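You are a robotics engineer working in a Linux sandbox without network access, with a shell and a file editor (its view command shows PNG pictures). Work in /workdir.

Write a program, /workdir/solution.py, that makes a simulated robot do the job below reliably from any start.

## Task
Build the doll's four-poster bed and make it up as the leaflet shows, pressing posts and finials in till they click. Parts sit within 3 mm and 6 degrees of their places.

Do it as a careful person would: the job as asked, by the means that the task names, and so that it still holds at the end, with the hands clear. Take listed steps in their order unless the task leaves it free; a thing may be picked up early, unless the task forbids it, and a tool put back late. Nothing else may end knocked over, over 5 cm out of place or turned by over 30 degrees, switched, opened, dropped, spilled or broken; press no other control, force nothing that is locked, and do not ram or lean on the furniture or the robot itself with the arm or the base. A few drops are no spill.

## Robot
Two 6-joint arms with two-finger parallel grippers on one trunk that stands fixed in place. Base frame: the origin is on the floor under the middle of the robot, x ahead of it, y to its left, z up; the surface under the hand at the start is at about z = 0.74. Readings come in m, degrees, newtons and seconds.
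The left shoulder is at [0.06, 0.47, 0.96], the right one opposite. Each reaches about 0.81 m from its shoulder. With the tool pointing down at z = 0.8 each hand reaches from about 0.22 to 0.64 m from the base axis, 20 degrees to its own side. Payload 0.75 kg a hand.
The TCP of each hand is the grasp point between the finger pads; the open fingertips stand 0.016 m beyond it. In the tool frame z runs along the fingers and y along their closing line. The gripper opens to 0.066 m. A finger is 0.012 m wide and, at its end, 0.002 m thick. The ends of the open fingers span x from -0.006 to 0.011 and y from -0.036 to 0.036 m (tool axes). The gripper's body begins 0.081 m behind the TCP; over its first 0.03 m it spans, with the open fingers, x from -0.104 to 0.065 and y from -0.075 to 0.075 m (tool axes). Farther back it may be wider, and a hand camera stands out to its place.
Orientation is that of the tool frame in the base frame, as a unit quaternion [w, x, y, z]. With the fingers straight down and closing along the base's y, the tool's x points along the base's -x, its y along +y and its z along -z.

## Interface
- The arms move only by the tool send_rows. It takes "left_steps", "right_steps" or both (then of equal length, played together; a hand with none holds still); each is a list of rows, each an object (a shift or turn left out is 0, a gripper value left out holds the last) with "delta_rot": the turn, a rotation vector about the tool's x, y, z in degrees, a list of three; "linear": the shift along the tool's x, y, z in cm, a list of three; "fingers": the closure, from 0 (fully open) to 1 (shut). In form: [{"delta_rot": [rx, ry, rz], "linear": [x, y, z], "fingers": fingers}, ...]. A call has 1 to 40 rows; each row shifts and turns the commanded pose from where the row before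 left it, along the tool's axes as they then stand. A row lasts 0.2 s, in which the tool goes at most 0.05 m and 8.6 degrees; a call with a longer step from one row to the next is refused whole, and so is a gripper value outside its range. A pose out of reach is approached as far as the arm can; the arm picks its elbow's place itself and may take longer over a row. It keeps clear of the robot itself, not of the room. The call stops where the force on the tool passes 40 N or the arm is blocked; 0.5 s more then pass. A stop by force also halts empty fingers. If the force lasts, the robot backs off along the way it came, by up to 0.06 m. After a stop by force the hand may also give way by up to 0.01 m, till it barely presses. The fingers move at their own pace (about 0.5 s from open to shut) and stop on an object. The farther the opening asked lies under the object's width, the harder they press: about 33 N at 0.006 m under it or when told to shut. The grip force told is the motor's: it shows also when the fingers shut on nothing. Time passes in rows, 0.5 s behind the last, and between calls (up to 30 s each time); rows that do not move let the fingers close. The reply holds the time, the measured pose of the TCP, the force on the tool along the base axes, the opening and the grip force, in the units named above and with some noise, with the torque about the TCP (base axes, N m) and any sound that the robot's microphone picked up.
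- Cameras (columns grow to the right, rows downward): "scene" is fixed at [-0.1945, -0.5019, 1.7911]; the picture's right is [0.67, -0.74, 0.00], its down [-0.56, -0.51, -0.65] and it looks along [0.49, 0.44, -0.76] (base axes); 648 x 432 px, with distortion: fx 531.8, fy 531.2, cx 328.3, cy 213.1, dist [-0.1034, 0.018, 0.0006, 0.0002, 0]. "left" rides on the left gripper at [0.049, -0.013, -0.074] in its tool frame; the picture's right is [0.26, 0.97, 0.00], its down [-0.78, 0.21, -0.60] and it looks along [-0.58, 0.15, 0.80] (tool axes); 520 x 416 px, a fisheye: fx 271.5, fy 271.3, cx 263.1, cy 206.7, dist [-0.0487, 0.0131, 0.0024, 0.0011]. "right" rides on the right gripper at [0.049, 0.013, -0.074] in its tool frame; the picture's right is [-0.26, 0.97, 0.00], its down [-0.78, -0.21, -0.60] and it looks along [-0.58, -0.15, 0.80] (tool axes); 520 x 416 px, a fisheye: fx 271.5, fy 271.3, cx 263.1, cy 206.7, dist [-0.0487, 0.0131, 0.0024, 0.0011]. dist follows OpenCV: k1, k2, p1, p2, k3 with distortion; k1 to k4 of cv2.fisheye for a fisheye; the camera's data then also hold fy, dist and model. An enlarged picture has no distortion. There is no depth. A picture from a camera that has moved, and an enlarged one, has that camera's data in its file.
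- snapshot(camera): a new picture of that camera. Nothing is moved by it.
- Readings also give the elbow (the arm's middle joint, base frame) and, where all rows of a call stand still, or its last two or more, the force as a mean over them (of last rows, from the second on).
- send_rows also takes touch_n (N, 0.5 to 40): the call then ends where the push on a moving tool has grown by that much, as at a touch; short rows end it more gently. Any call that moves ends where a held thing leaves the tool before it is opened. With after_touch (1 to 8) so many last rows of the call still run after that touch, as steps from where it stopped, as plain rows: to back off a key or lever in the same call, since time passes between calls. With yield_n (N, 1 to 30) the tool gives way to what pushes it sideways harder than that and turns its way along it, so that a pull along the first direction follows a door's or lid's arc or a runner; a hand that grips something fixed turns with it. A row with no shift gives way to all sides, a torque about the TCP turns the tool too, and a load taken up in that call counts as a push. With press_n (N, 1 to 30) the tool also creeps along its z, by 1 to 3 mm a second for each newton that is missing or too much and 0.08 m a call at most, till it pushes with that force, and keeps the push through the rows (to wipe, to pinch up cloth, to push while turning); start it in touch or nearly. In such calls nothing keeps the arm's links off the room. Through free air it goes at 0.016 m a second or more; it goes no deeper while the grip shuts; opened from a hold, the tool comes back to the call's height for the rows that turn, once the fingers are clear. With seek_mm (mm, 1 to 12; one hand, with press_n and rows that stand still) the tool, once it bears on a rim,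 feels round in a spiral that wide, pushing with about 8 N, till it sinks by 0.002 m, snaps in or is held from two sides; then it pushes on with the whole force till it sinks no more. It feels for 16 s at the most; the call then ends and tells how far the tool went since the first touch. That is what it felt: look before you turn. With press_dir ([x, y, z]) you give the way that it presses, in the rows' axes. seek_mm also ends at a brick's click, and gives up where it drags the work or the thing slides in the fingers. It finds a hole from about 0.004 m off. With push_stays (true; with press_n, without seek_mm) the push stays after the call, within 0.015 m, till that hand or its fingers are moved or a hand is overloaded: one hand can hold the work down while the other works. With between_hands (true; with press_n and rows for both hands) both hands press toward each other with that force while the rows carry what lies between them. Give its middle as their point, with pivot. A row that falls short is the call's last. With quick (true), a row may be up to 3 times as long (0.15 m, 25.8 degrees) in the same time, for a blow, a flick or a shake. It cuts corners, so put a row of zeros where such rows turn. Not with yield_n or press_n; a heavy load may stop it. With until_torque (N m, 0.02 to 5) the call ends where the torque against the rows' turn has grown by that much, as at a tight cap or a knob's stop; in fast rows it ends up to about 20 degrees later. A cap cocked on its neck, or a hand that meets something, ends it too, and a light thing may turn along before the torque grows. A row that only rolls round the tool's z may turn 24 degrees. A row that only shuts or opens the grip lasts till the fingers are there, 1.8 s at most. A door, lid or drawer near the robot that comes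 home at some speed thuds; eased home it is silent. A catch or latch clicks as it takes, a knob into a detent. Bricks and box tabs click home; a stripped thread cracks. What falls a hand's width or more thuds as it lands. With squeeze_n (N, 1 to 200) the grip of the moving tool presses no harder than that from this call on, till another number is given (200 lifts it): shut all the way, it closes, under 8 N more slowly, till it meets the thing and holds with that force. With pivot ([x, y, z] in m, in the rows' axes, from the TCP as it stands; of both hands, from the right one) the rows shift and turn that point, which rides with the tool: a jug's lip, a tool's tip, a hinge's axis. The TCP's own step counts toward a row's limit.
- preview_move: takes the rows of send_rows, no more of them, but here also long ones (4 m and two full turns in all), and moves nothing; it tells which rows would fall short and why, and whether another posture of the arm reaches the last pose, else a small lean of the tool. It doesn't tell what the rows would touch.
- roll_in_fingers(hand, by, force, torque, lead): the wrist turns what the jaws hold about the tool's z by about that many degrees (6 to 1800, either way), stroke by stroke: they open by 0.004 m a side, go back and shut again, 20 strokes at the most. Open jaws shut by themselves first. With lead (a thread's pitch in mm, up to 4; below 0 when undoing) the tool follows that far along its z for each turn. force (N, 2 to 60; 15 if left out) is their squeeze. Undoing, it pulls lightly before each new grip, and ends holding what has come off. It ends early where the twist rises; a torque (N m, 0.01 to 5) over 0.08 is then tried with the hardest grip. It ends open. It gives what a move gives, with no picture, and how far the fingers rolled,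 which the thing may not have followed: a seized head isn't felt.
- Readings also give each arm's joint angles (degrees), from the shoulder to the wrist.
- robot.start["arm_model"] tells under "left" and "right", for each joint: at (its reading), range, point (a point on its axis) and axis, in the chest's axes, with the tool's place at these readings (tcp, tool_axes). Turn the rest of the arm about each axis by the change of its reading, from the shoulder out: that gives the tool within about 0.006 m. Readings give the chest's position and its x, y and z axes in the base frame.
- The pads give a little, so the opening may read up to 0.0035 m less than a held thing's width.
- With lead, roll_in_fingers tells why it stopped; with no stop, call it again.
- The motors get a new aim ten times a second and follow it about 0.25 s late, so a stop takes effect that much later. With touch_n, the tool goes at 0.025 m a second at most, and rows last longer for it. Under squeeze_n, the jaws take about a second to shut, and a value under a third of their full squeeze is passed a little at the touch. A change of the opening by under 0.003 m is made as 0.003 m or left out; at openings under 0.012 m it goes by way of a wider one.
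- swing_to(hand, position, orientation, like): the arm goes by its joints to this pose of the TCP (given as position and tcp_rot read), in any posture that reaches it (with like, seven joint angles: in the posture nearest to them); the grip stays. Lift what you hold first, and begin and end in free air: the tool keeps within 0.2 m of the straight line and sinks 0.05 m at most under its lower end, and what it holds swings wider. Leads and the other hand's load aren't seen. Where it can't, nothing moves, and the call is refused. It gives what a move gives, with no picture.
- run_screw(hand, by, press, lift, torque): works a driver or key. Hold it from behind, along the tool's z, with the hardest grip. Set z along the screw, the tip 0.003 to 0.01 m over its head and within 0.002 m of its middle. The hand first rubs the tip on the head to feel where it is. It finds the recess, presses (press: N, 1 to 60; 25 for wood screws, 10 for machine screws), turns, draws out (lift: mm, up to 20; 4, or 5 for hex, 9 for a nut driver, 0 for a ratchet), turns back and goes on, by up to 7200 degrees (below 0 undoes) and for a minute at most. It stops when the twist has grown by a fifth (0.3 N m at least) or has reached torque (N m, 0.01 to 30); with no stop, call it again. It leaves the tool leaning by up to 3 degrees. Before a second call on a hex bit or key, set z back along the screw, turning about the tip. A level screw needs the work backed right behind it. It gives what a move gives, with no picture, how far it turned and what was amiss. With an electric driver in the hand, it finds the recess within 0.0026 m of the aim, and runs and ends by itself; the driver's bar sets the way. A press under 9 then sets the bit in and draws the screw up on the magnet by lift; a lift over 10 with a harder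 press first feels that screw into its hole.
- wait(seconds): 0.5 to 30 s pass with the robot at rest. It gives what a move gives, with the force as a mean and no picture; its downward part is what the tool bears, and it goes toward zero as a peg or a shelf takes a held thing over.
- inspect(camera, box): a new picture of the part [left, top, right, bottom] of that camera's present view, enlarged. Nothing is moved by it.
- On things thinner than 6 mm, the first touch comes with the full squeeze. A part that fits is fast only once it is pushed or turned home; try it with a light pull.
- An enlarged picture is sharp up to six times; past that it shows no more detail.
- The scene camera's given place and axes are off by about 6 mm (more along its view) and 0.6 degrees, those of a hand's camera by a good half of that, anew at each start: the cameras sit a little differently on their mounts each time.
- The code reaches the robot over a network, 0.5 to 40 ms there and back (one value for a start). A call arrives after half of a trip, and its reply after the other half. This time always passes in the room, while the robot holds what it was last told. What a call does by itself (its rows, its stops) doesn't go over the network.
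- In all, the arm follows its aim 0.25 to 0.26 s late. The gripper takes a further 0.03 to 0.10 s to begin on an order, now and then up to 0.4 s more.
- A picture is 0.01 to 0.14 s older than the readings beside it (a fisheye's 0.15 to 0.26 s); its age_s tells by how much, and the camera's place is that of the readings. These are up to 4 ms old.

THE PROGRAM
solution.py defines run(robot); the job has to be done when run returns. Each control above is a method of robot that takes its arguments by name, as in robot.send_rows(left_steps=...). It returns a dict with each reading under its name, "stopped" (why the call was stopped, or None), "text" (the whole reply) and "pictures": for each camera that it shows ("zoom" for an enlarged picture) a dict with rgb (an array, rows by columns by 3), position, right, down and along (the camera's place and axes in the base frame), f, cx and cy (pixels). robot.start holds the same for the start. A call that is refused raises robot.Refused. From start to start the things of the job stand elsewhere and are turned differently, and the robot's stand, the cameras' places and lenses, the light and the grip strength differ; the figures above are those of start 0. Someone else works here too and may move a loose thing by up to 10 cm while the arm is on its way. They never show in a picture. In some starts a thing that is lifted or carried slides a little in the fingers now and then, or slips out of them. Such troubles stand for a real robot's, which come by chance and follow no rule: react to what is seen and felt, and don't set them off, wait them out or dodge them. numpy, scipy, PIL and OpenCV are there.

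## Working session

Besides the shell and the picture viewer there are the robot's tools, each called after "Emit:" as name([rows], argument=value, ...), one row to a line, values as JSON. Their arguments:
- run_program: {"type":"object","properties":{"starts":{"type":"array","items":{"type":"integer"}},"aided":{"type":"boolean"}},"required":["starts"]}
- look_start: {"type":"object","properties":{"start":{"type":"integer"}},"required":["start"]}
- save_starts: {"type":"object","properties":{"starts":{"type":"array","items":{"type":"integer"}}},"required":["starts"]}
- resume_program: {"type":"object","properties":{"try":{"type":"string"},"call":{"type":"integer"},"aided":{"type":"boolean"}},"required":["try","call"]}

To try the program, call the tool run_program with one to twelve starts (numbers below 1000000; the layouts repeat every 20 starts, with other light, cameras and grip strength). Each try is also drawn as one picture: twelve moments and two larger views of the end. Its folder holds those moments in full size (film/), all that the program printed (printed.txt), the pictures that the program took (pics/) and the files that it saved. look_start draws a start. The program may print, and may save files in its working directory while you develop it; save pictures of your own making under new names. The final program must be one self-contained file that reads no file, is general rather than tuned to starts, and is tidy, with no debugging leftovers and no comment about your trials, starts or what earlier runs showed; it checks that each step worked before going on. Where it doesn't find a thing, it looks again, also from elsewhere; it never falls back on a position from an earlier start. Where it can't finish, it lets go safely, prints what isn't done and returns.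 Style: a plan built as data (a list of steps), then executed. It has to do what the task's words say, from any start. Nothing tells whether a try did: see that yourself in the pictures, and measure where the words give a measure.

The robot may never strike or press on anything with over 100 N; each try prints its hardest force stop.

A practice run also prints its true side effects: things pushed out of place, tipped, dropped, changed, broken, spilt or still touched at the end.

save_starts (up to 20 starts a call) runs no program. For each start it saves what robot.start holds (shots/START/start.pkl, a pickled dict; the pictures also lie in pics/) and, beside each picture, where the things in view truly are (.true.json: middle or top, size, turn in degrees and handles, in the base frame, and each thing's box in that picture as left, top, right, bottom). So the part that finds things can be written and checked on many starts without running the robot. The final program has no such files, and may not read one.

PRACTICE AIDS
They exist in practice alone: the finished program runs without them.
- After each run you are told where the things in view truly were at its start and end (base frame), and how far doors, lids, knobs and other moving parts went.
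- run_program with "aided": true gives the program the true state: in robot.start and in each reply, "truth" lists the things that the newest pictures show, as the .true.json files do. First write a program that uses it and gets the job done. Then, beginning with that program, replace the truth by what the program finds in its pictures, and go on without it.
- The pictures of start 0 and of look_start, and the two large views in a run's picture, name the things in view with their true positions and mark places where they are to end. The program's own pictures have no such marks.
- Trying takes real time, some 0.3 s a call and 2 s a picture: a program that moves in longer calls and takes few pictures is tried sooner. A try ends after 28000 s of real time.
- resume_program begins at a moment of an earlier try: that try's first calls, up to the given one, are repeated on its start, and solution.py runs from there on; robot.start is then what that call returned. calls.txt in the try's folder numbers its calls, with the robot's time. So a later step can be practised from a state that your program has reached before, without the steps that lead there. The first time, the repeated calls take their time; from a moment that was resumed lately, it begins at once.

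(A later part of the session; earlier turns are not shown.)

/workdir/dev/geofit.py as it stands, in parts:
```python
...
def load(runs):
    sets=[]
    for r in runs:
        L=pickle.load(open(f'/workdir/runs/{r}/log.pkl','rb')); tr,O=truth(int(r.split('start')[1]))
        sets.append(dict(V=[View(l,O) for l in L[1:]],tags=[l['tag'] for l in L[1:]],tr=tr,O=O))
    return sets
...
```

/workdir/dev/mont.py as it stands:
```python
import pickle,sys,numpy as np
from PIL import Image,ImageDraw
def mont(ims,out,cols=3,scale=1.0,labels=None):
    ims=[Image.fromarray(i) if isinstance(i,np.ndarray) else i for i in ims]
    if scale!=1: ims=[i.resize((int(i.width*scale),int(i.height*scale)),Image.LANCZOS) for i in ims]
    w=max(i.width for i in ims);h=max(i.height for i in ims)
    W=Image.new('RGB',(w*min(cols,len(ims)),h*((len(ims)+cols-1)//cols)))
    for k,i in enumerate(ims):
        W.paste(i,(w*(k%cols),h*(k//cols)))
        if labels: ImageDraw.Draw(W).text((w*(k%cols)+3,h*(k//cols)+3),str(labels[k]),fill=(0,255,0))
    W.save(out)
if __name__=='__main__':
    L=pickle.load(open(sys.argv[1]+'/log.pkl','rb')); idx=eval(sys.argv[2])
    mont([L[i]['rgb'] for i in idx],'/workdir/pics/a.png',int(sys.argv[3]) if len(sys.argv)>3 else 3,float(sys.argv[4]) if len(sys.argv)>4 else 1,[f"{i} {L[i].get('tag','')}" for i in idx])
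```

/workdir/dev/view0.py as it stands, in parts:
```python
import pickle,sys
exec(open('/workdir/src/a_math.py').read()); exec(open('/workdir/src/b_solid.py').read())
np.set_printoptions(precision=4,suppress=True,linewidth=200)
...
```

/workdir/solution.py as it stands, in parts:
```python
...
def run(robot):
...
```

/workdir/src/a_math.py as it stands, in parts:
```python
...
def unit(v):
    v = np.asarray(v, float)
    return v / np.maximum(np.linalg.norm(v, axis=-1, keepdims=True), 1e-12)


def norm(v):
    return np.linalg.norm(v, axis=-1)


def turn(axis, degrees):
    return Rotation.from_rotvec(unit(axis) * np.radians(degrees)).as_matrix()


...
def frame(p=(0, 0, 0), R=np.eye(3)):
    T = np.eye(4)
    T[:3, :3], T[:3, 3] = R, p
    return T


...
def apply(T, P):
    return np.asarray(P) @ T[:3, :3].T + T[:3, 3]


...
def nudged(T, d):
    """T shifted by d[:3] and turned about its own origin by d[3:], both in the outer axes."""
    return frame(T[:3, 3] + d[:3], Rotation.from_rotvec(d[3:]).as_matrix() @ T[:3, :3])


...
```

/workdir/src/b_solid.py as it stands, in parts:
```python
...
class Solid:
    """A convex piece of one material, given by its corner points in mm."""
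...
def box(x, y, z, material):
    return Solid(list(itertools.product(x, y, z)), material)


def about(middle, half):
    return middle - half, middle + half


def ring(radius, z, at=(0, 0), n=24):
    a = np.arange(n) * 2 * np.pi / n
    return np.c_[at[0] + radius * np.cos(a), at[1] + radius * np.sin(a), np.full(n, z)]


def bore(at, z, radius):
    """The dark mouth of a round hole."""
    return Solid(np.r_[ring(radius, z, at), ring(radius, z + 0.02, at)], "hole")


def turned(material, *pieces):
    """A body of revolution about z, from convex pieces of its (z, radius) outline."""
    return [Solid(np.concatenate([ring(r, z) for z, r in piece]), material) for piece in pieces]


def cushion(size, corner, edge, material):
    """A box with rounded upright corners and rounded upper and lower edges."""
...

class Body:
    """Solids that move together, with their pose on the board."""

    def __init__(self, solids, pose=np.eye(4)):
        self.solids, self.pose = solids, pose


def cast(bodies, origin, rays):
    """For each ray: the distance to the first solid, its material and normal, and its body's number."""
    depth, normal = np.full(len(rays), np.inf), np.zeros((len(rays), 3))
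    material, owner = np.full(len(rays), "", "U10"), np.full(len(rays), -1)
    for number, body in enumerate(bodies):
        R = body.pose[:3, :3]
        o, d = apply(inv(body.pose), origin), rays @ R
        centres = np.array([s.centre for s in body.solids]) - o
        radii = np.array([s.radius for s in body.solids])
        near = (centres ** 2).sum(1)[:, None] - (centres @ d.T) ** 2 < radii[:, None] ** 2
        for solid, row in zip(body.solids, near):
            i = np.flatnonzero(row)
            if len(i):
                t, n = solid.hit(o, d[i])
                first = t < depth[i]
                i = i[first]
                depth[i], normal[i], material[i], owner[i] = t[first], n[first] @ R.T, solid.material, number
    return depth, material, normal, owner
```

View /workdir/pics/a.png

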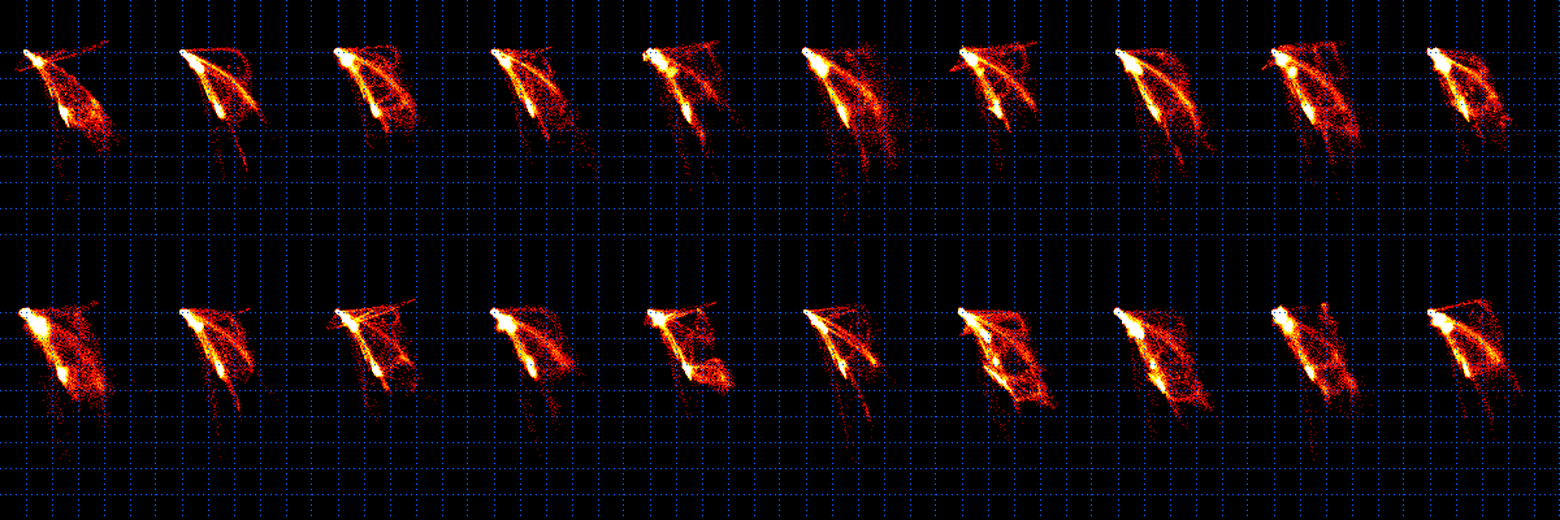

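```bash
cd /workdir; cat > src/c_model.py <<'E'


# ---------------------------------------------------------------- the kit, in mm
# The board's frame: origin in the middle of the mat's top, x away from the robot, z up.
SIDES = (-1, 1)
TABLE_Z, FLOOR_Z, DECK_Z, FRAME_Z = -9.0, 17.6, 39.0, 50.0
BED_X = 75.0
SOCKETS = [(BED_X + 36 * a, 68.0 * b) for a in (1, -1) for b in SIDES]
POST_HOLDERS = [(95.0, -165.0 - 58 * k) for k in range(4)]
FINIAL_STANDS = [(-115.0, a * y) for a in SIDES for y in (275.0, 330.0)]
PANEL_HOLDERS = {"headboard": (-110.0, 185.0), "footboard": (-110.0, -185.0)}


def board_solids():
    solids = [box((-160, 160), (-390, 390), (TABLE_Z, -0.01), "pine"),
              box((-160, 160), (-390, 390), (-0.01, 0), "mat"),
              box((-25, 133), (-105, 105), (0, FLOOR_Z), "pine"),
              box(about(BED_X, 29.5), (-61, 61), (36.9, DECK_Z), "pine")]
    for x, y in SOCKETS:
        solids += [box(about(x, 6.95), about(y, 6.95), (FLOOR_Z, FRAME_Z), "mahogany"), bore((x, y), FRAME_Z, 4.26)]
    for a in SIDES:
        solids += [box(about(BED_X, 29.05), about(68 * a, 6.95), (34.4, 49.2), "mahogany"),
                   box(about(BED_X, 27.65), about(68 * a, 2.4), (49.2, 49.22), "hole"),
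                   box(about(BED_X + 32.25 * a, 2.75), (-61.05, 61.05), (36.9, 47.2), "mahogany"),
                   box(about(BED_X, 32), about(54.8 * a, 3.3), (FLOOR_Z, 36.9), "mahogany")]
    for x, y in PANEL_HOLDERS.values():
        solids.append(box(about(x, 8.2), about(y, 33.8), (0, 13), "pine"))
    for x, y in FINIAL_STANDS:
        solids += [box(about(x, 9.6), about(y, 9.6), (0, 8), "pine"), bore((x, y), 8, 3.7)]
    for x, y in POST_HOLDERS:
        solids += [box(about(x, 10.5), about(y, 10.5), (0, 11.6), "pine"), bore((x, y), 11.6, 4.3)]
    return solids


def trundle_solids():
    solids = [box((-29, -26), (-52, 52), (0.5, 17.5), "mahogany"), box((-26, -23), (-46.3, 46.3), (0, 16.2), "pine"),
              box((-23, 38), (-46.3, 46.3), (0, 1.8), "pine"), box((38, 41), (-46.3, 46.3), (0, 16.2), "pine")]
    for a in SIDES:
        wall = [(-26, 49.2), (-26, 46.3), (38, 49.2), (41, 46.3)]
        solids.append(Solid([(x, a * y, z) for x, y in wall for z in (0, 16.2)], "pine"))
    for x0, x1, r in [(-41, -35, 4.6), (-35, -29, 2.3)]:
        solids.append(Solid(np.r_[ring(r, x0), ring(r, x1)][:, [2, 0, 1]] + [0, 0, 9.3], "brass"))
    return solids


def panel_solids(height, arch):
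    outline = [(-1, 0), (1, 0)] + [(a, height - arch * a * a) for a in np.linspace(-1, 1, 9)]
    return [Solid([(x, 26.8 * a, z) for x in (-2, 2) for a, z in outline], "panel")]


def canopy_solids():
    solids = [box((-34.1, 34.1), (-2.9, 2.9), (0.5, 16.9), "mahogany")]
    for a in SIDES:
        solids += [box(about(36 * a, 1.9), (-61.55, 61.55), (0.5, 16), "mahogany"),
                   box((-29.55, 29.55), about(68 * a, 1.9), (0.5, 16), "mahogany")]
        for b in SIDES:
            solids += [box(about(36 * a, 6.45), about(68 * b, 6.45), (0, 17), "mahogany"),
                       bore((36 * a, 68 * b), 17, 3.62)]
    return solids


SHAPES = {
    "trundle": trundle_solids(),
    "headboard": panel_solids(56, 6.7),
    "footboard": panel_solids(34, 6.2),
    "mattress": [cushion((56, 119, 18), 9, 3.5, "ticking")],
    "pillow": [cushion((44, 26, 12), 8, 3.5, "linen")],
    "quilt": [cushion((56, 82, 9), 9, 3.3, "patchwork")],
    "canopy": canopy_solids(),
    "post": turned("mahogany", [(0, 2.5), (2.5, 3.7), (11.5, 3.7)], [(11.5, 6.3), (17, 6.3), (19.5, 4.1)],
                   [(19.5, 4.1), (29, 5.9), (37, 5.9), (45.5, 4)], [(45.5, 4), (48.5, 5.8), (51.5, 5.8), (54.5, 4.4)],
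                   [(54.5, 4.4), (64, 5.3), (82, 5.2), (102, 3.9)], [(102, 3.9), (105.5, 6), (109.5, 6)],
                   [(109.5, 2.9), (115, 2.9), (117.5, 1.5)]),
    "finial": turned("brass", [(0, 1.7), (2.3, 3), (7.2, 3)], [(7.2, 5.4), (9.2, 5.4), (11, 3.4)],
                     [(11, 3.4), (13.3, 5.9), (20.5, 5.9), (24, 3.7), (26.3, 0.7)]),
}
E
cat > src/d_vision.py <<'E'


# ---------------------------------------------------------------- pictures
# Mean and spread of log(R/G), log(G/B) and log brightness of each material, taken against the mat's.
COLOURS = {
    "mat": ((0.0, 0.0, -0.05), (0.04, 0.045, 0.3)),
    "table": ((0.09, 0.09, 0.4), (0.05, 0.06, 0.3)),
    "pine": ((0.30, 0.50, -0.15), (0.07, 0.13, 0.5)),
    "mahogany": ((0.56, 0.45, -0.8), (0.13, 0.17, 0.5)),
    "panel": ((0.52, 0.3, -0.7), (0.14, 0.3, 0.5)),
    "hole": ((0.45, 0.4, -1.8), (0.25, 0.3, 0.55)),
    "brass": ((0.32, 1.0, -0.5), (0.11, 0.33, 0.6)),
    "black": ((0.08, 0.08, -1.5), (0.11, 0.13, 0.5)),
    "ticking": ((0.04, 0.04, 0.2), (0.07, 0.07, 0.35)),
    "linen": ((0.09, 0.07, 0.45), (0.05, 0.06, 0.25)),
    "patchwork": ((0.2, 0.04, 0.2), (0.25, 0.12, 0.35)),
}


def tones(rgb):
    logs = np.log(np.asarray(rgb, np.float32) + 6)
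    return np.stack([logs[..., 0] - logs[..., 1], logs[..., 1] - logs[..., 2], logs.mean(-1)], -1)


def likeness(tone, material):
    """From 0 to 1: how much a tone looks like the material."""
    mean, spread = COLOURS[material]
    return 1 / (1 + ((((tone - mean) / spread) ** 2).sum(-1) / 7) ** 3)


class View:
    """A picture. Its camera's pose on the board is that of the body `camera`."""

    def __init__(self, picture, camera):
        self.camera = camera
        self.rgb = cv2.GaussianBlur(picture["rgb"].astype(np.float32), (0, 0), 0.7)
        self.size = np.array(self.rgb.shape[1::-1])
        self.f = np.array([picture["f"], picture.get("fy", picture["f"])])
        self.c = np.array([picture["cx"], picture["cy"]])
        self.lens = [*picture["dist"][::-1], 1] if picture.get("model") == "fisheye" else None
        self.mat = None

    @property
    def origin(self):
        return self.camera.pose[:3, 3]

    def project(self, points):
        C = apply(inv(self.camera.pose), points)
        if self.lens is None:
            return C[..., :2] / np.maximum(C[..., 2:], 1e-4) * self.f + self.c
        off = np.arctan2(norm(C[..., :2]), C[..., 2])
        return unit(C[..., :2]) * (off * np.polyval(self.lens, off * off))[..., None] * self.f + self.c

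    def rays(self, pixels):
        x = (pixels - self.c) / self.f
        off = np.arctan(norm(x))
        for _ in range(0 if self.lens is None else 6):
            off = norm(x) / np.polyval(self.lens, off * off)
        return np.c_[unit(x) * np.sin(off)[:, None], np.cos(off)] @ self.camera.pose[:3, :3].T

    def shows(self, pixels, margin=4):
        inside = (pixels > margin).all(-1) & (pixels < self.size - 1 - margin).all(-1)
        return inside if self.lens is None else inside & (norm(pixels - self.c) < self.f[0] - margin)

    def colour(self, pixels):
        pixels = pixels.astype(np.float32)
        return cv2.remap(self.rgb, pixels[..., 0], pixels[..., 1], cv2.INTER_LINEAR, borderMode=cv2.BORDER_REPLICATE)

    def tone(self, pixels):
        return tones(self.colour(pixels)) - self.mat

    def balance(self, bodies, known=None):
        """Take the mat's tone from the picture; `known` is its tone in this camera's earlier ones."""
        grid = np.stack(np.meshgrid(*[np.linspace(5, s - 6, 48) for s in self.size]), -1).reshape(-1, 2)
        grid = grid[self.shows(grid)]
        tone = tones(self.colour(grid[None])[0])
        material = cast(bodies, self.origin, self.rays(grid))[1]
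        if known is None:
            greys = tone[(material == "mat") & (tone[:, 2] > 4) & (norm(tone[:, :2]) < 0.25)]
            if len(greys) >= 20:
                bluest = greys[np.argsort(greys[:, :2].sum(1))[:len(greys) // 2]]
                self.mat = np.median(bluest, 0)
            return
        levels = []
        for name, offset in (("mat", 0), ("pine", -0.05)):
            mean, spread = COLOURS[name]
            fits = (material == name) & (norm((tone - known - mean)[:, :2] / spread[:2]) < 1.5) & (tone[:, 2] > 3.9)
            levels = np.r_[levels, tone[fits, 2] - offset]
        self.mat = np.r_[known[:2], np.median(levels) if len(levels) >= 20 else known[2]]


def outline(view, bodies, fitted, spacing):
    """Points on the edges of the fitted bodies that this view should show, and what lies on their two sides."""
    origin, found = view.origin, []
    for number, body in enumerate(bodies):
        if body not in fitted:
            continue
        local = apply(inv(body.pose), origin)
        for solid in body.solids:
            facing = np.einsum("esk,ek->es", solid.sides, local - solid.ends[:, 0]) > 0
            crease = facing.all(1) & ((solid.sides[:, 0] * solid.sides[:, 1]).sum(1) < 0.5)
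            ends = apply(body.pose, solid.ends[(facing[:, 0] != facing[:, 1]) | crease])
            along = ends[:, 1] - ends[:, 0]
            sight = ends.mean(1) - origin
            counts = norm(np.cross(along, unit(sight))) / norm(sight) * view.f[0] / spacing + 1e-9
            marks = np.arange(0.5, counts.sum())
            i = np.searchsorted(np.cumsum(counts), marks)
            share = (np.cumsum(counts)[i] - marks) / counts[i]
            found.append(np.c_[ends[i, 1] - share[:, None] * along[i], unit(along[i]), np.full(len(i), number)])
    found = np.concatenate(found)
    found = found[view.shows(view.project(found[:, :3]), 6)]
    points, pixels = found[:, :3], view.project(found[:, :3])
    normals = unit(view.project(points + 1e-4 * found[:, 3:6]) - pixels)[:, ::-1] * [1, -1]
    probes = np.concatenate([pixels + k * normals for k in (-2, 2, -0.1, 0.1)])
    depth, material, face, _ = (a.reshape(4, len(points), *a.shape[1:]) for a in cast(bodies, origin, view.rays(probes)))
    beyond = depth[2:] - norm(points - origin)
    good = (beyond.min(0) > -2 * MM) & (np.abs(beyond).min(0) < 2 * MM) & (material[:2] == material[2:]).all(0)
    for a, b in ((0, 1), (2, 3)):
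        good &= (material[a] != material[b]) | ((face[a] * face[b]).sum(1) < 0.5)
    return points[good], pixels[good], normals[good], material[:2, good], found[good, 6].astype(int)


def find_edges(view, pixels, normals, materials, reach):
    """How far along its normal each edge lies in the picture, and how sure that is (0 to 1)."""
    steps = np.arange(-reach - 2.5, reach + 2.6, 0.5)
    line = pixels[:, None] + steps[:, None] * normals[:, None]
    along = (normals[:, ::-1] * [1, -1])[:, None]
    profile = np.mean([view.colour(line + k * along) for k in (-1.5, 0, 1.5)], 0)
    slope = norm(profile[:, 2:] - profile[:, :-2])
    tone = tones(profile) - view.mat
    match = np.ones((2, *tone.shape[:2]))
    for side, name in itertools.product((0, 1), set(materials.ravel()) - {""}):
        rows = materials[side] == name
        match[side, rows] = likeness(tone[rows], name)
    before, after = match[0, :, :-10], match[1, :, 10:]
    plain = np.isin(materials, ("", "mat", "table"))[:, :, None]
    agree = np.maximum(before, 0.25 * plain[0]) * np.maximum(after, 0.25 * plain[1])
    agree *= view.shows(line[:, 5:-5], 3)
    for side, shift in ((0, slice(None, -10)), (1, slice(10, None))):
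        expected = np.isin(materials[side], ("black", "hole", "mahogany", "panel"))[:, None]
        agree *= np.where(expected, 1, 1 - likeness(tone[:, shift], "black"))
    left, middle, right = slope[:, 3:-5], slope[:, 4:-4], slope[:, 5:-3]
    sure = agree * ((middle > left) & (middle >= right)) * middle ** 2 / (middle ** 2 + 60)
    best = (sure * np.sqrt(middle) * np.exp(-(steps[5:-5] / reach) ** 2)).argmax(1)
    a, b, c, sure = (v[np.arange(len(best)), best] for v in (left, middle, right, sure))
    sure = sure * np.where(materials[0] == materials[1], 0.4, 1)
    return steps[5:-5][best] + np.clip(0.25 * (a - c) / np.minimum(a - 2 * b + c, -1e-6), -0.5, 0.5), sure


def fit(views, bodies, fitted, unknowns, reaches):
    """Move the unknown poses till the fitted bodies' edges lie on those in the pictures.

    unknowns maps a body to the covariance of its present pose; reaches are the search widths in
    pixels, round by round. Gives each unknown's new covariance, and for each fitted body the
    number of its edge points that were found and that were looked for.
    """
    nodes = list(unknowns)
    prior = {node: node.local for node in nodes}
    stiffness = np.zeros((6 * len(nodes),) * 2)
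    for k, node in enumerate(nodes):
        stiffness[6 * k:6 * k + 6, 6 * k:6 * k + 6] = np.linalg.inv(unknowns[node])
    for reach in reaches:
        rows, offsets, weights, owners = [np.zeros((0, len(stiffness)))], [[]], [[]], [[]]
        for view in views:
            points, pixels, normals, materials, owner = outline(view, bodies, fitted, 4 if reach < 6 else 6)
            if not len(points):
                continue
            offset, sure = find_edges(view, pixels, normals, materials, reach)
            push = np.stack([((view.project(points + 1e-5 * e) - pixels) * normals).sum(1) for e in np.eye(3)], 1) * 1e5
            row = []
            for node in nodes:
                moves = np.array([body.rides_on(node) for body in bodies])[owner] - 1.0 * view.camera.rides_on(node)
                axes = node.parent.pose[:3, :3] if node.parent else np.eye(3)
                row.append(moves[:, None] * np.c_[push @ axes, np.cross(points - node.pose[:3, 3], push) @ axes])
            rows.append(np.hstack(row))
            offsets.append(offset)
            weights.append(sure)
            owners.append(owner)
        rows, offsets, weights, owners = map(np.concatenate, (rows, offsets, weights, owners))
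        pull = stiffness @ np.concatenate([gap(node.local, prior[node]) for node in nodes])
        step = np.zeros(len(pull))
        for scale in np.geomspace(reach * 0.7, max(reach / 5, 0.7), 5):
            weight = weights / (1 + ((offsets - rows @ step) / scale) ** 2) ** 2 / (1 + scale ** 2) / 2
            information = rows.T @ (rows * weight[:, None]) + stiffness
            step = np.linalg.solve(information, rows.T @ (weight * offsets) + pull)
        for k, node in enumerate(nodes):
            node.local = nudged(node.local, step[6 * k:6 * k + 6])
    hits = (np.abs(offsets - rows @ step) < 1.2) & (weights > 0.12)
    counts = {body: (int(hits[owners == n].sum()), int((owners == n).sum()))
              for n, body in enumerate(bodies) if body in fitted}
    covariance = np.linalg.inv(information)
    return {node: covariance[6 * k:6 * k + 6, 6 * k:6 * k + 6] for k, node in enumerate(nodes)}, counts


def spread(mm, degrees):
    """The covariance of a pose, from its spread along and about the three axes."""
    return np.diag(np.r_[np.broadcast_to(mm, 3) * MM, np.radians(np.broadcast_to(degrees, 3))] ** 2)
E
python3 - <<'E'
s=open('/workdir/src/b_solid.py').read()
a=s.index('class Body:'); b=s.index('def cast(')
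s=s[:a]+'''class Body:
    """Solids that move together. `local` is their pose on the parent, or on the board if there is none."""

    def __init__(self, solids=(), local=np.eye(4), parent=None):
        self.solids, self.local, self.parent = solids, local, parent

    @property
    def pose(self):
        return self.parent.pose @ self.local if self.parent else self.local

    def rides_on(self, other):
        return self is other or bool(self.parent and self.parent.rides_on(other))


'''+s[b:]
open('/workdir/src/b_solid.py','w').write(s)
E
cat > dev/env.py <<'E'
import pickle,sys,json,glob,time,os
for f in sorted(glob.glob('/workdir/src/[a-z]_*.py')): exec(compile(open(f).read(),f,'exec'))
np.set_printoptions(precision=4,suppress=True,linewidth=200)
sys.path.insert(0,'/workdir/dev')
from mont import mont
def truth(start):
    T={}
    for c in ['scene','left','right']:
        for t in json.load(open(f'/workdir/shots/{start%20}/pics/000_{c}.true.json'))['things']: T[(t['name'],tuple(t['centre']))]=t
    tr=list(T.values()); b=[t for t in tr if 'grey' in t['name']][0]['centre']
    return tr,np.array([b[0],b[1],0.749])
def readpose(p,O=0): return frame(p['position']-O,Rotation.from_matrix(np.c_[p['right'],p['down'],p['along']]).as_matrix())
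def draw(v,bodies,fitted,k=1.5,reach=3):
    im=cv2.resize(v.rgb.astype(np.uint8),None,fx=k,fy=k,interpolation=cv2.INTER_CUBIC)
    P,u,n,m,o=outline(v,bodies,fitted,4)
    if not len(P): return im
    off,s=find_edges(v,u,n,m,reach)
    for j,x in enumerate(u): cv2.circle(im,tuple(((x+0.5)*k*16-8).astype(int)),12,(0,255,0) if abs(off[j])<1.2 and s[j]>.12 else (255,0,255),-1,cv2.LINE_AA,4)
    return im
E
cat > dev/loc.py <<'E'
exec(open('/workdir/dev/env.py').read())
board=Body(board_solids())
def coarse(v):
    g=np.stack(np.meshgrid(np.linspace(5,v.size[0]-6,50),np.linspace(5,v.size[1]-6,40)),-1).reshape(-1,2); r=v.rays(g)
    d,m,_,_=cast([board],v.origin,r); ok=np.isin(m,('mat','pine','mahogany')); P=v.origin+r[ok]*d[ok,None]; m=m[ok]
    t=tones(v.rgb)-v.mat; maps={k:cv2.GaussianBlur(likeness(t,k)*(1-likeness(t,'black')),(0,0),2) for k in('mat','pine','mahogany')}
    T0=v.camera.local; best=(-1,0)
    for yaw in(-6,-3,0,3,6):
        v.camera.local=T0@frame(R=turn(Z,yaw)); u=v.project(P); s=np.stack(np.meshgrid(np.arange(-40,41,4),np.arange(-40,41,4)),-1).reshape(-1,2); sc=0
        for k,w in(('mat',.3),('pine',1),('mahogany',2)):
            x=(u[m==k][None]+s[:,None]).astype(np.float32)
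            if x.size: sc=sc+w*cv2.remap(maps[k].astype(np.float32),x[...,0],x[...,1],cv2.INTER_LINEAR).sum(1)
        i=sc.argmax()
        if sc[i]>best[0]: best=(sc[i],v.camera.local@frame(R=Rotation.from_rotvec([s[i,1]/v.f[0],-s[i,0]/v.f[0],0]).as_matrix()))
    v.camera.local=best[1]
out={}
for run in('005_start7','005_start3'):
    L=pickle.load(open(f'/workdir/runs/{run}/log.pkl','rb')); tr,O=truth(int(run.split('start')[1])); ims=[]
    for i,l in enumerate(L):
        if l['cam']=='scene' or l['box']: continue
        cam=Body(local=readpose(l,O)); V=[View(l,cam)]; V[0].balance([board]); t0=time.time()
        if V[0].mat is None: continue
        coarse(V[0]); fit(V,[board],[board],{cam:spread(15,4)},[14,10,6])
        if i+1<len(L) and L[i+1]['box']: V.append(View(L[i+1],cam)); V[1].balance([board],V[0].mat)
        cov,n=fit(V,[board],[board],{cam:spread(15,4)},[5,3,3]); g=gap(readpose(l,O),cam.pose); h=l['cam']
        q=np.array(l['read'][h+'_joint angles'])[[0,1,3,4,5,6]]
        if run=='005_start7' and i%2: print(h,q,(g[:3]*1e3).round(1),np.degrees(g[3:]).round(2),n[board],(np.sqrt(np.diag(cov[cam]))[:3]*1e3).round(2),round(time.time()-t0,1))
        out.setdefault((run,h),[]).append((q,cam.pose,readpose(l,O),cov[cam],n[board],O))
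        if i in(1,3,19,31,35,50): ims.append(draw(V[0],[board],[board],1.2))
    if run=='005_start7': mont(ims,'/workdir/pics/a.png',3)
pickle.dump(out,open('/workdir/dev/loc.pkl','wb'))
E
python3 dev/loc.py
```

```text
left [ 41.6  56.5  15.1   0.4 124.6  -4.7] [-1.2 -1.9  5. ] [1.8  1.38 2.01] (1033, 1794) [0.94 0.79 0.22] 0.8
left [ 72.5  24.9  89.6 -44.9  62.1  88.2] [-1.5 -0.9  3. ] [-0.4   0.17  2.56] (989, 1268) [0.39 0.77 0.53] 0.6
left [ 41.6   7.7 103.7   7.9  55.2   3.9] [-2.3  0.4  7.1] [0.35 1.24 2.28] (1020, 1830) [0.7  0.66 0.67] 0.7
left [ 72.6  34.6  56.9 -23.8  84.1  86.1] [ 0.1 -1.4  4.1] [0.23 0.4  2.28] (1254, 1785) [0.47 0.86 0.59] 0.6
left [ 53.2  -2.6 112.9 -12.8  45.4  49.4] [-1.2 -0.5  4.9] [0.23 1.04 2.71] (910, 1399) [0.61 0.75 0.84] 0.6
left [ 52.3  48.7  21.1  -1.1 107.   47.8] [ 0.8 -0.8  7. ] [0.68 0.9  1.87] (1205, 1916) [0.83 0.72 0.44] 0.7
left [ 84.2   8.9 130.1 -69.7  46.9 120.3] [-0.4  0.7  2.9] [-0.86 -0.18  2.69] (1145, 1655) [0.28 0.66 0.62] 0.6
left [ 59.3  24.9  72.8 -14.3  70.   81.6] [ 1.8 -0.1  5.4] [0.22 0.51 2.13] (1187, 1542) [0.59 0.75 0.52] 0.6
left [ 38.6   5.3 101.5  12.5  62.4  36. ] [0.9 0.1 7.4] [0.39 1.15 2.22] (448, 749) [1.42 1.3  1.18] 0.4
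left [55.5 43.2 46.5 -7.  88.  52.3] [-1.1 -1.9  6.4] [0.26 0.89 2.15] (604, 974) [0.85 0.86 0.65] 0.5
left [ 77.8  12.6 125.2 -73.1  48.9 128.8] [-0.4 -0.3  3.1] [-1.03 -0.22  2.58] (520, 661) [0.43 1.04 0.82] 0.4
left [ 67.1  23.   97.2 -49.9  47.8 113.7] [0.  0.9 4.4] [-0.37  0.11  2.7 ] (446, 665) [0.79 1.19 0.65] 0.4
left [51.6 11.8 99.3 -8.6 61.5 25.3] [-2.6 -0.   5.5] [0.26 0.48 2.46] (331, 763) [1.24 1.71 1.26] 0.4
left [  42.9    0.9  135.7 -100.6    3.1  112.8] [-0.8  2.9  2.7] [-1.08  0.26  3.48] (368, 495) [1.52 1.32 1.51] 0.4
left [  42.8    0.9  135.8 -103.7    2.9  116.7] [-0.6  2.7  2.9] [-1.17  0.15  2.93] (371, 496) [1.53 1.32 1.5 ] 0.4
right [ 32.6  52.3  16.9  -1.6 121.3 -22.9] [ 1.7 -8.2 -3.5] [1.1  1.89 0.99] (1603, 2162) [0.66 0.51 0.24] 0.7
right [47.5 48.7 41.5 -9.3 94.9 63.2] [-2.  -5.2 -1.4] [0.77 1.61 1.21] (1765, 2641) [0.27 0.32 0.27] 0.8
right [33.9 41.2 54.7  5.6 94.  28. ] [-1.6 -5.5 -0.6] [1.34 0.8  0.5 ] (1137, 2278) [0.48 0.39 0.27] 0.7
right [ 36.6  57.2  19.7   4.1 114.8  31.2] [-2.1 -7.  -1.8] [1.14 1.45 1.13] (1534, 2385) [0.5  0.39 0.27] 0.6
right [35.9 30.7 65.7 11.7 91.5 35.3] [-1.3 -4.5  0.8] [1.39 0.84 0.78] (1362, 2483) [0.6  0.39 0.17] 0.7
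right [ 37.7  -7.8 133.6  -3.3  31.4  15.7] [ 0.1 -4.4 -4. ] [ 0.42  0.95 -0.02] (1058, 1917) [0.33 0.48 0.54] 0.6
right [ 11.4   2.4 133.4  34.4  36.6 -66.3] [ 0.7 -3.4 -3.3] [ 1.01  0.15 -0.09] (1095, 1772) [0.3  0.22 0.35] 0.7
right [ 36.3   7.7 120.8  14.8  30.   48.5] [-1.8 -2.7 -3.3] [0.73 0.2  0.14] (1160, 1797) [0.37 0.45 0.32] 0.6
right [ 35.3  59.3  25.3   6.7 110.8  38.9] [-5.1 -6.5 -1.2] [ 2.44 -0.11 -0.11] (897, 1440) [0.54 0.37 0.25] 0.6
right [ 43.8  13.9 106.6  -6.6  51.1  71.8] [-1.9 -3.4 -2.9] [0.48 0.67 0.41] (773, 1111) [0.51 0.69 0.42] 0.6
right [ 15.6  10.2 127.8  49.1  29.  -61. ] [ 0.4 -3.9 -3.4] [0.85 0.3  0.05] (474, 792) [0.76 0.54 0.83] 0.6
right [ 54.1   8.2 104.3  -9.5  60.4  17.4] [-0.6 -6.  -2.9] [0.41 1.42 0.34] (620, 913) [0.79 1.13 1.01] 0.6
right [51.7 13.9 94.1 -0.7 62.9 58.9] [-1.7 -2.9 -2.6] [0.6  0.97 0.46] (602, 1017) [0.89 0.84 0.79] 0.6
right [45.  26.8 86.7  1.2 64.9 60.8] [-2.3 -3.4 -1.5] [0.91 0.97 0.52] (887, 1331) [0.5  0.43 0.39] 0.5
right [ 48.5  23.9  97.9 -17.2  56.8  70.9] [-1.7 -4.3 -3.2] [0.47 1.05 0.37] (757, 1144) [0.4  0.44 0.41] 0.5
```

```bash
cd /workdir && ls -la && wc -l src/* dev/*.py
```

```text
total 44
drwxr-xr-x  8 agent agent 4096 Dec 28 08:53 .
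drwxr-xr-x 22 root  root  4096 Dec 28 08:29 ..
drwxr-xr-x  2 agent agent 4096 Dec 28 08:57 dev
drwxr-xr-x  2 agent agent 4096 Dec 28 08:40 pics
drwxr-xr-x 11 agent agent 4096 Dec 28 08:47 runs
drwxr-xr-x 22 agent agent 4096 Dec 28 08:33 shots
-rw-r--r--  1 agent agent 4712 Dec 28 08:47 solution.py
drwxr-xr-x  2 agent agent 4096 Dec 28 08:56 src
drwxr-xr-x  3 agent agent 4096 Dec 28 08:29 start0
   66 src/a_math.py
   98 src/b_solid.py
   76 src/c_model.py
  197 src/d_vision.py
   52 dev/base.py
   15 dev/col.py
   19 dev/env.py
   11 dev/fin.py
   62 dev/geofit.py
   26 dev/kin0.py
   31 dev/loc.py
   14 dev/mont.py
   21 dev/partfit.py
   66 dev/partfit2.py
   27 dev/pick.py
   66 dev/view0.py
  847 total
```

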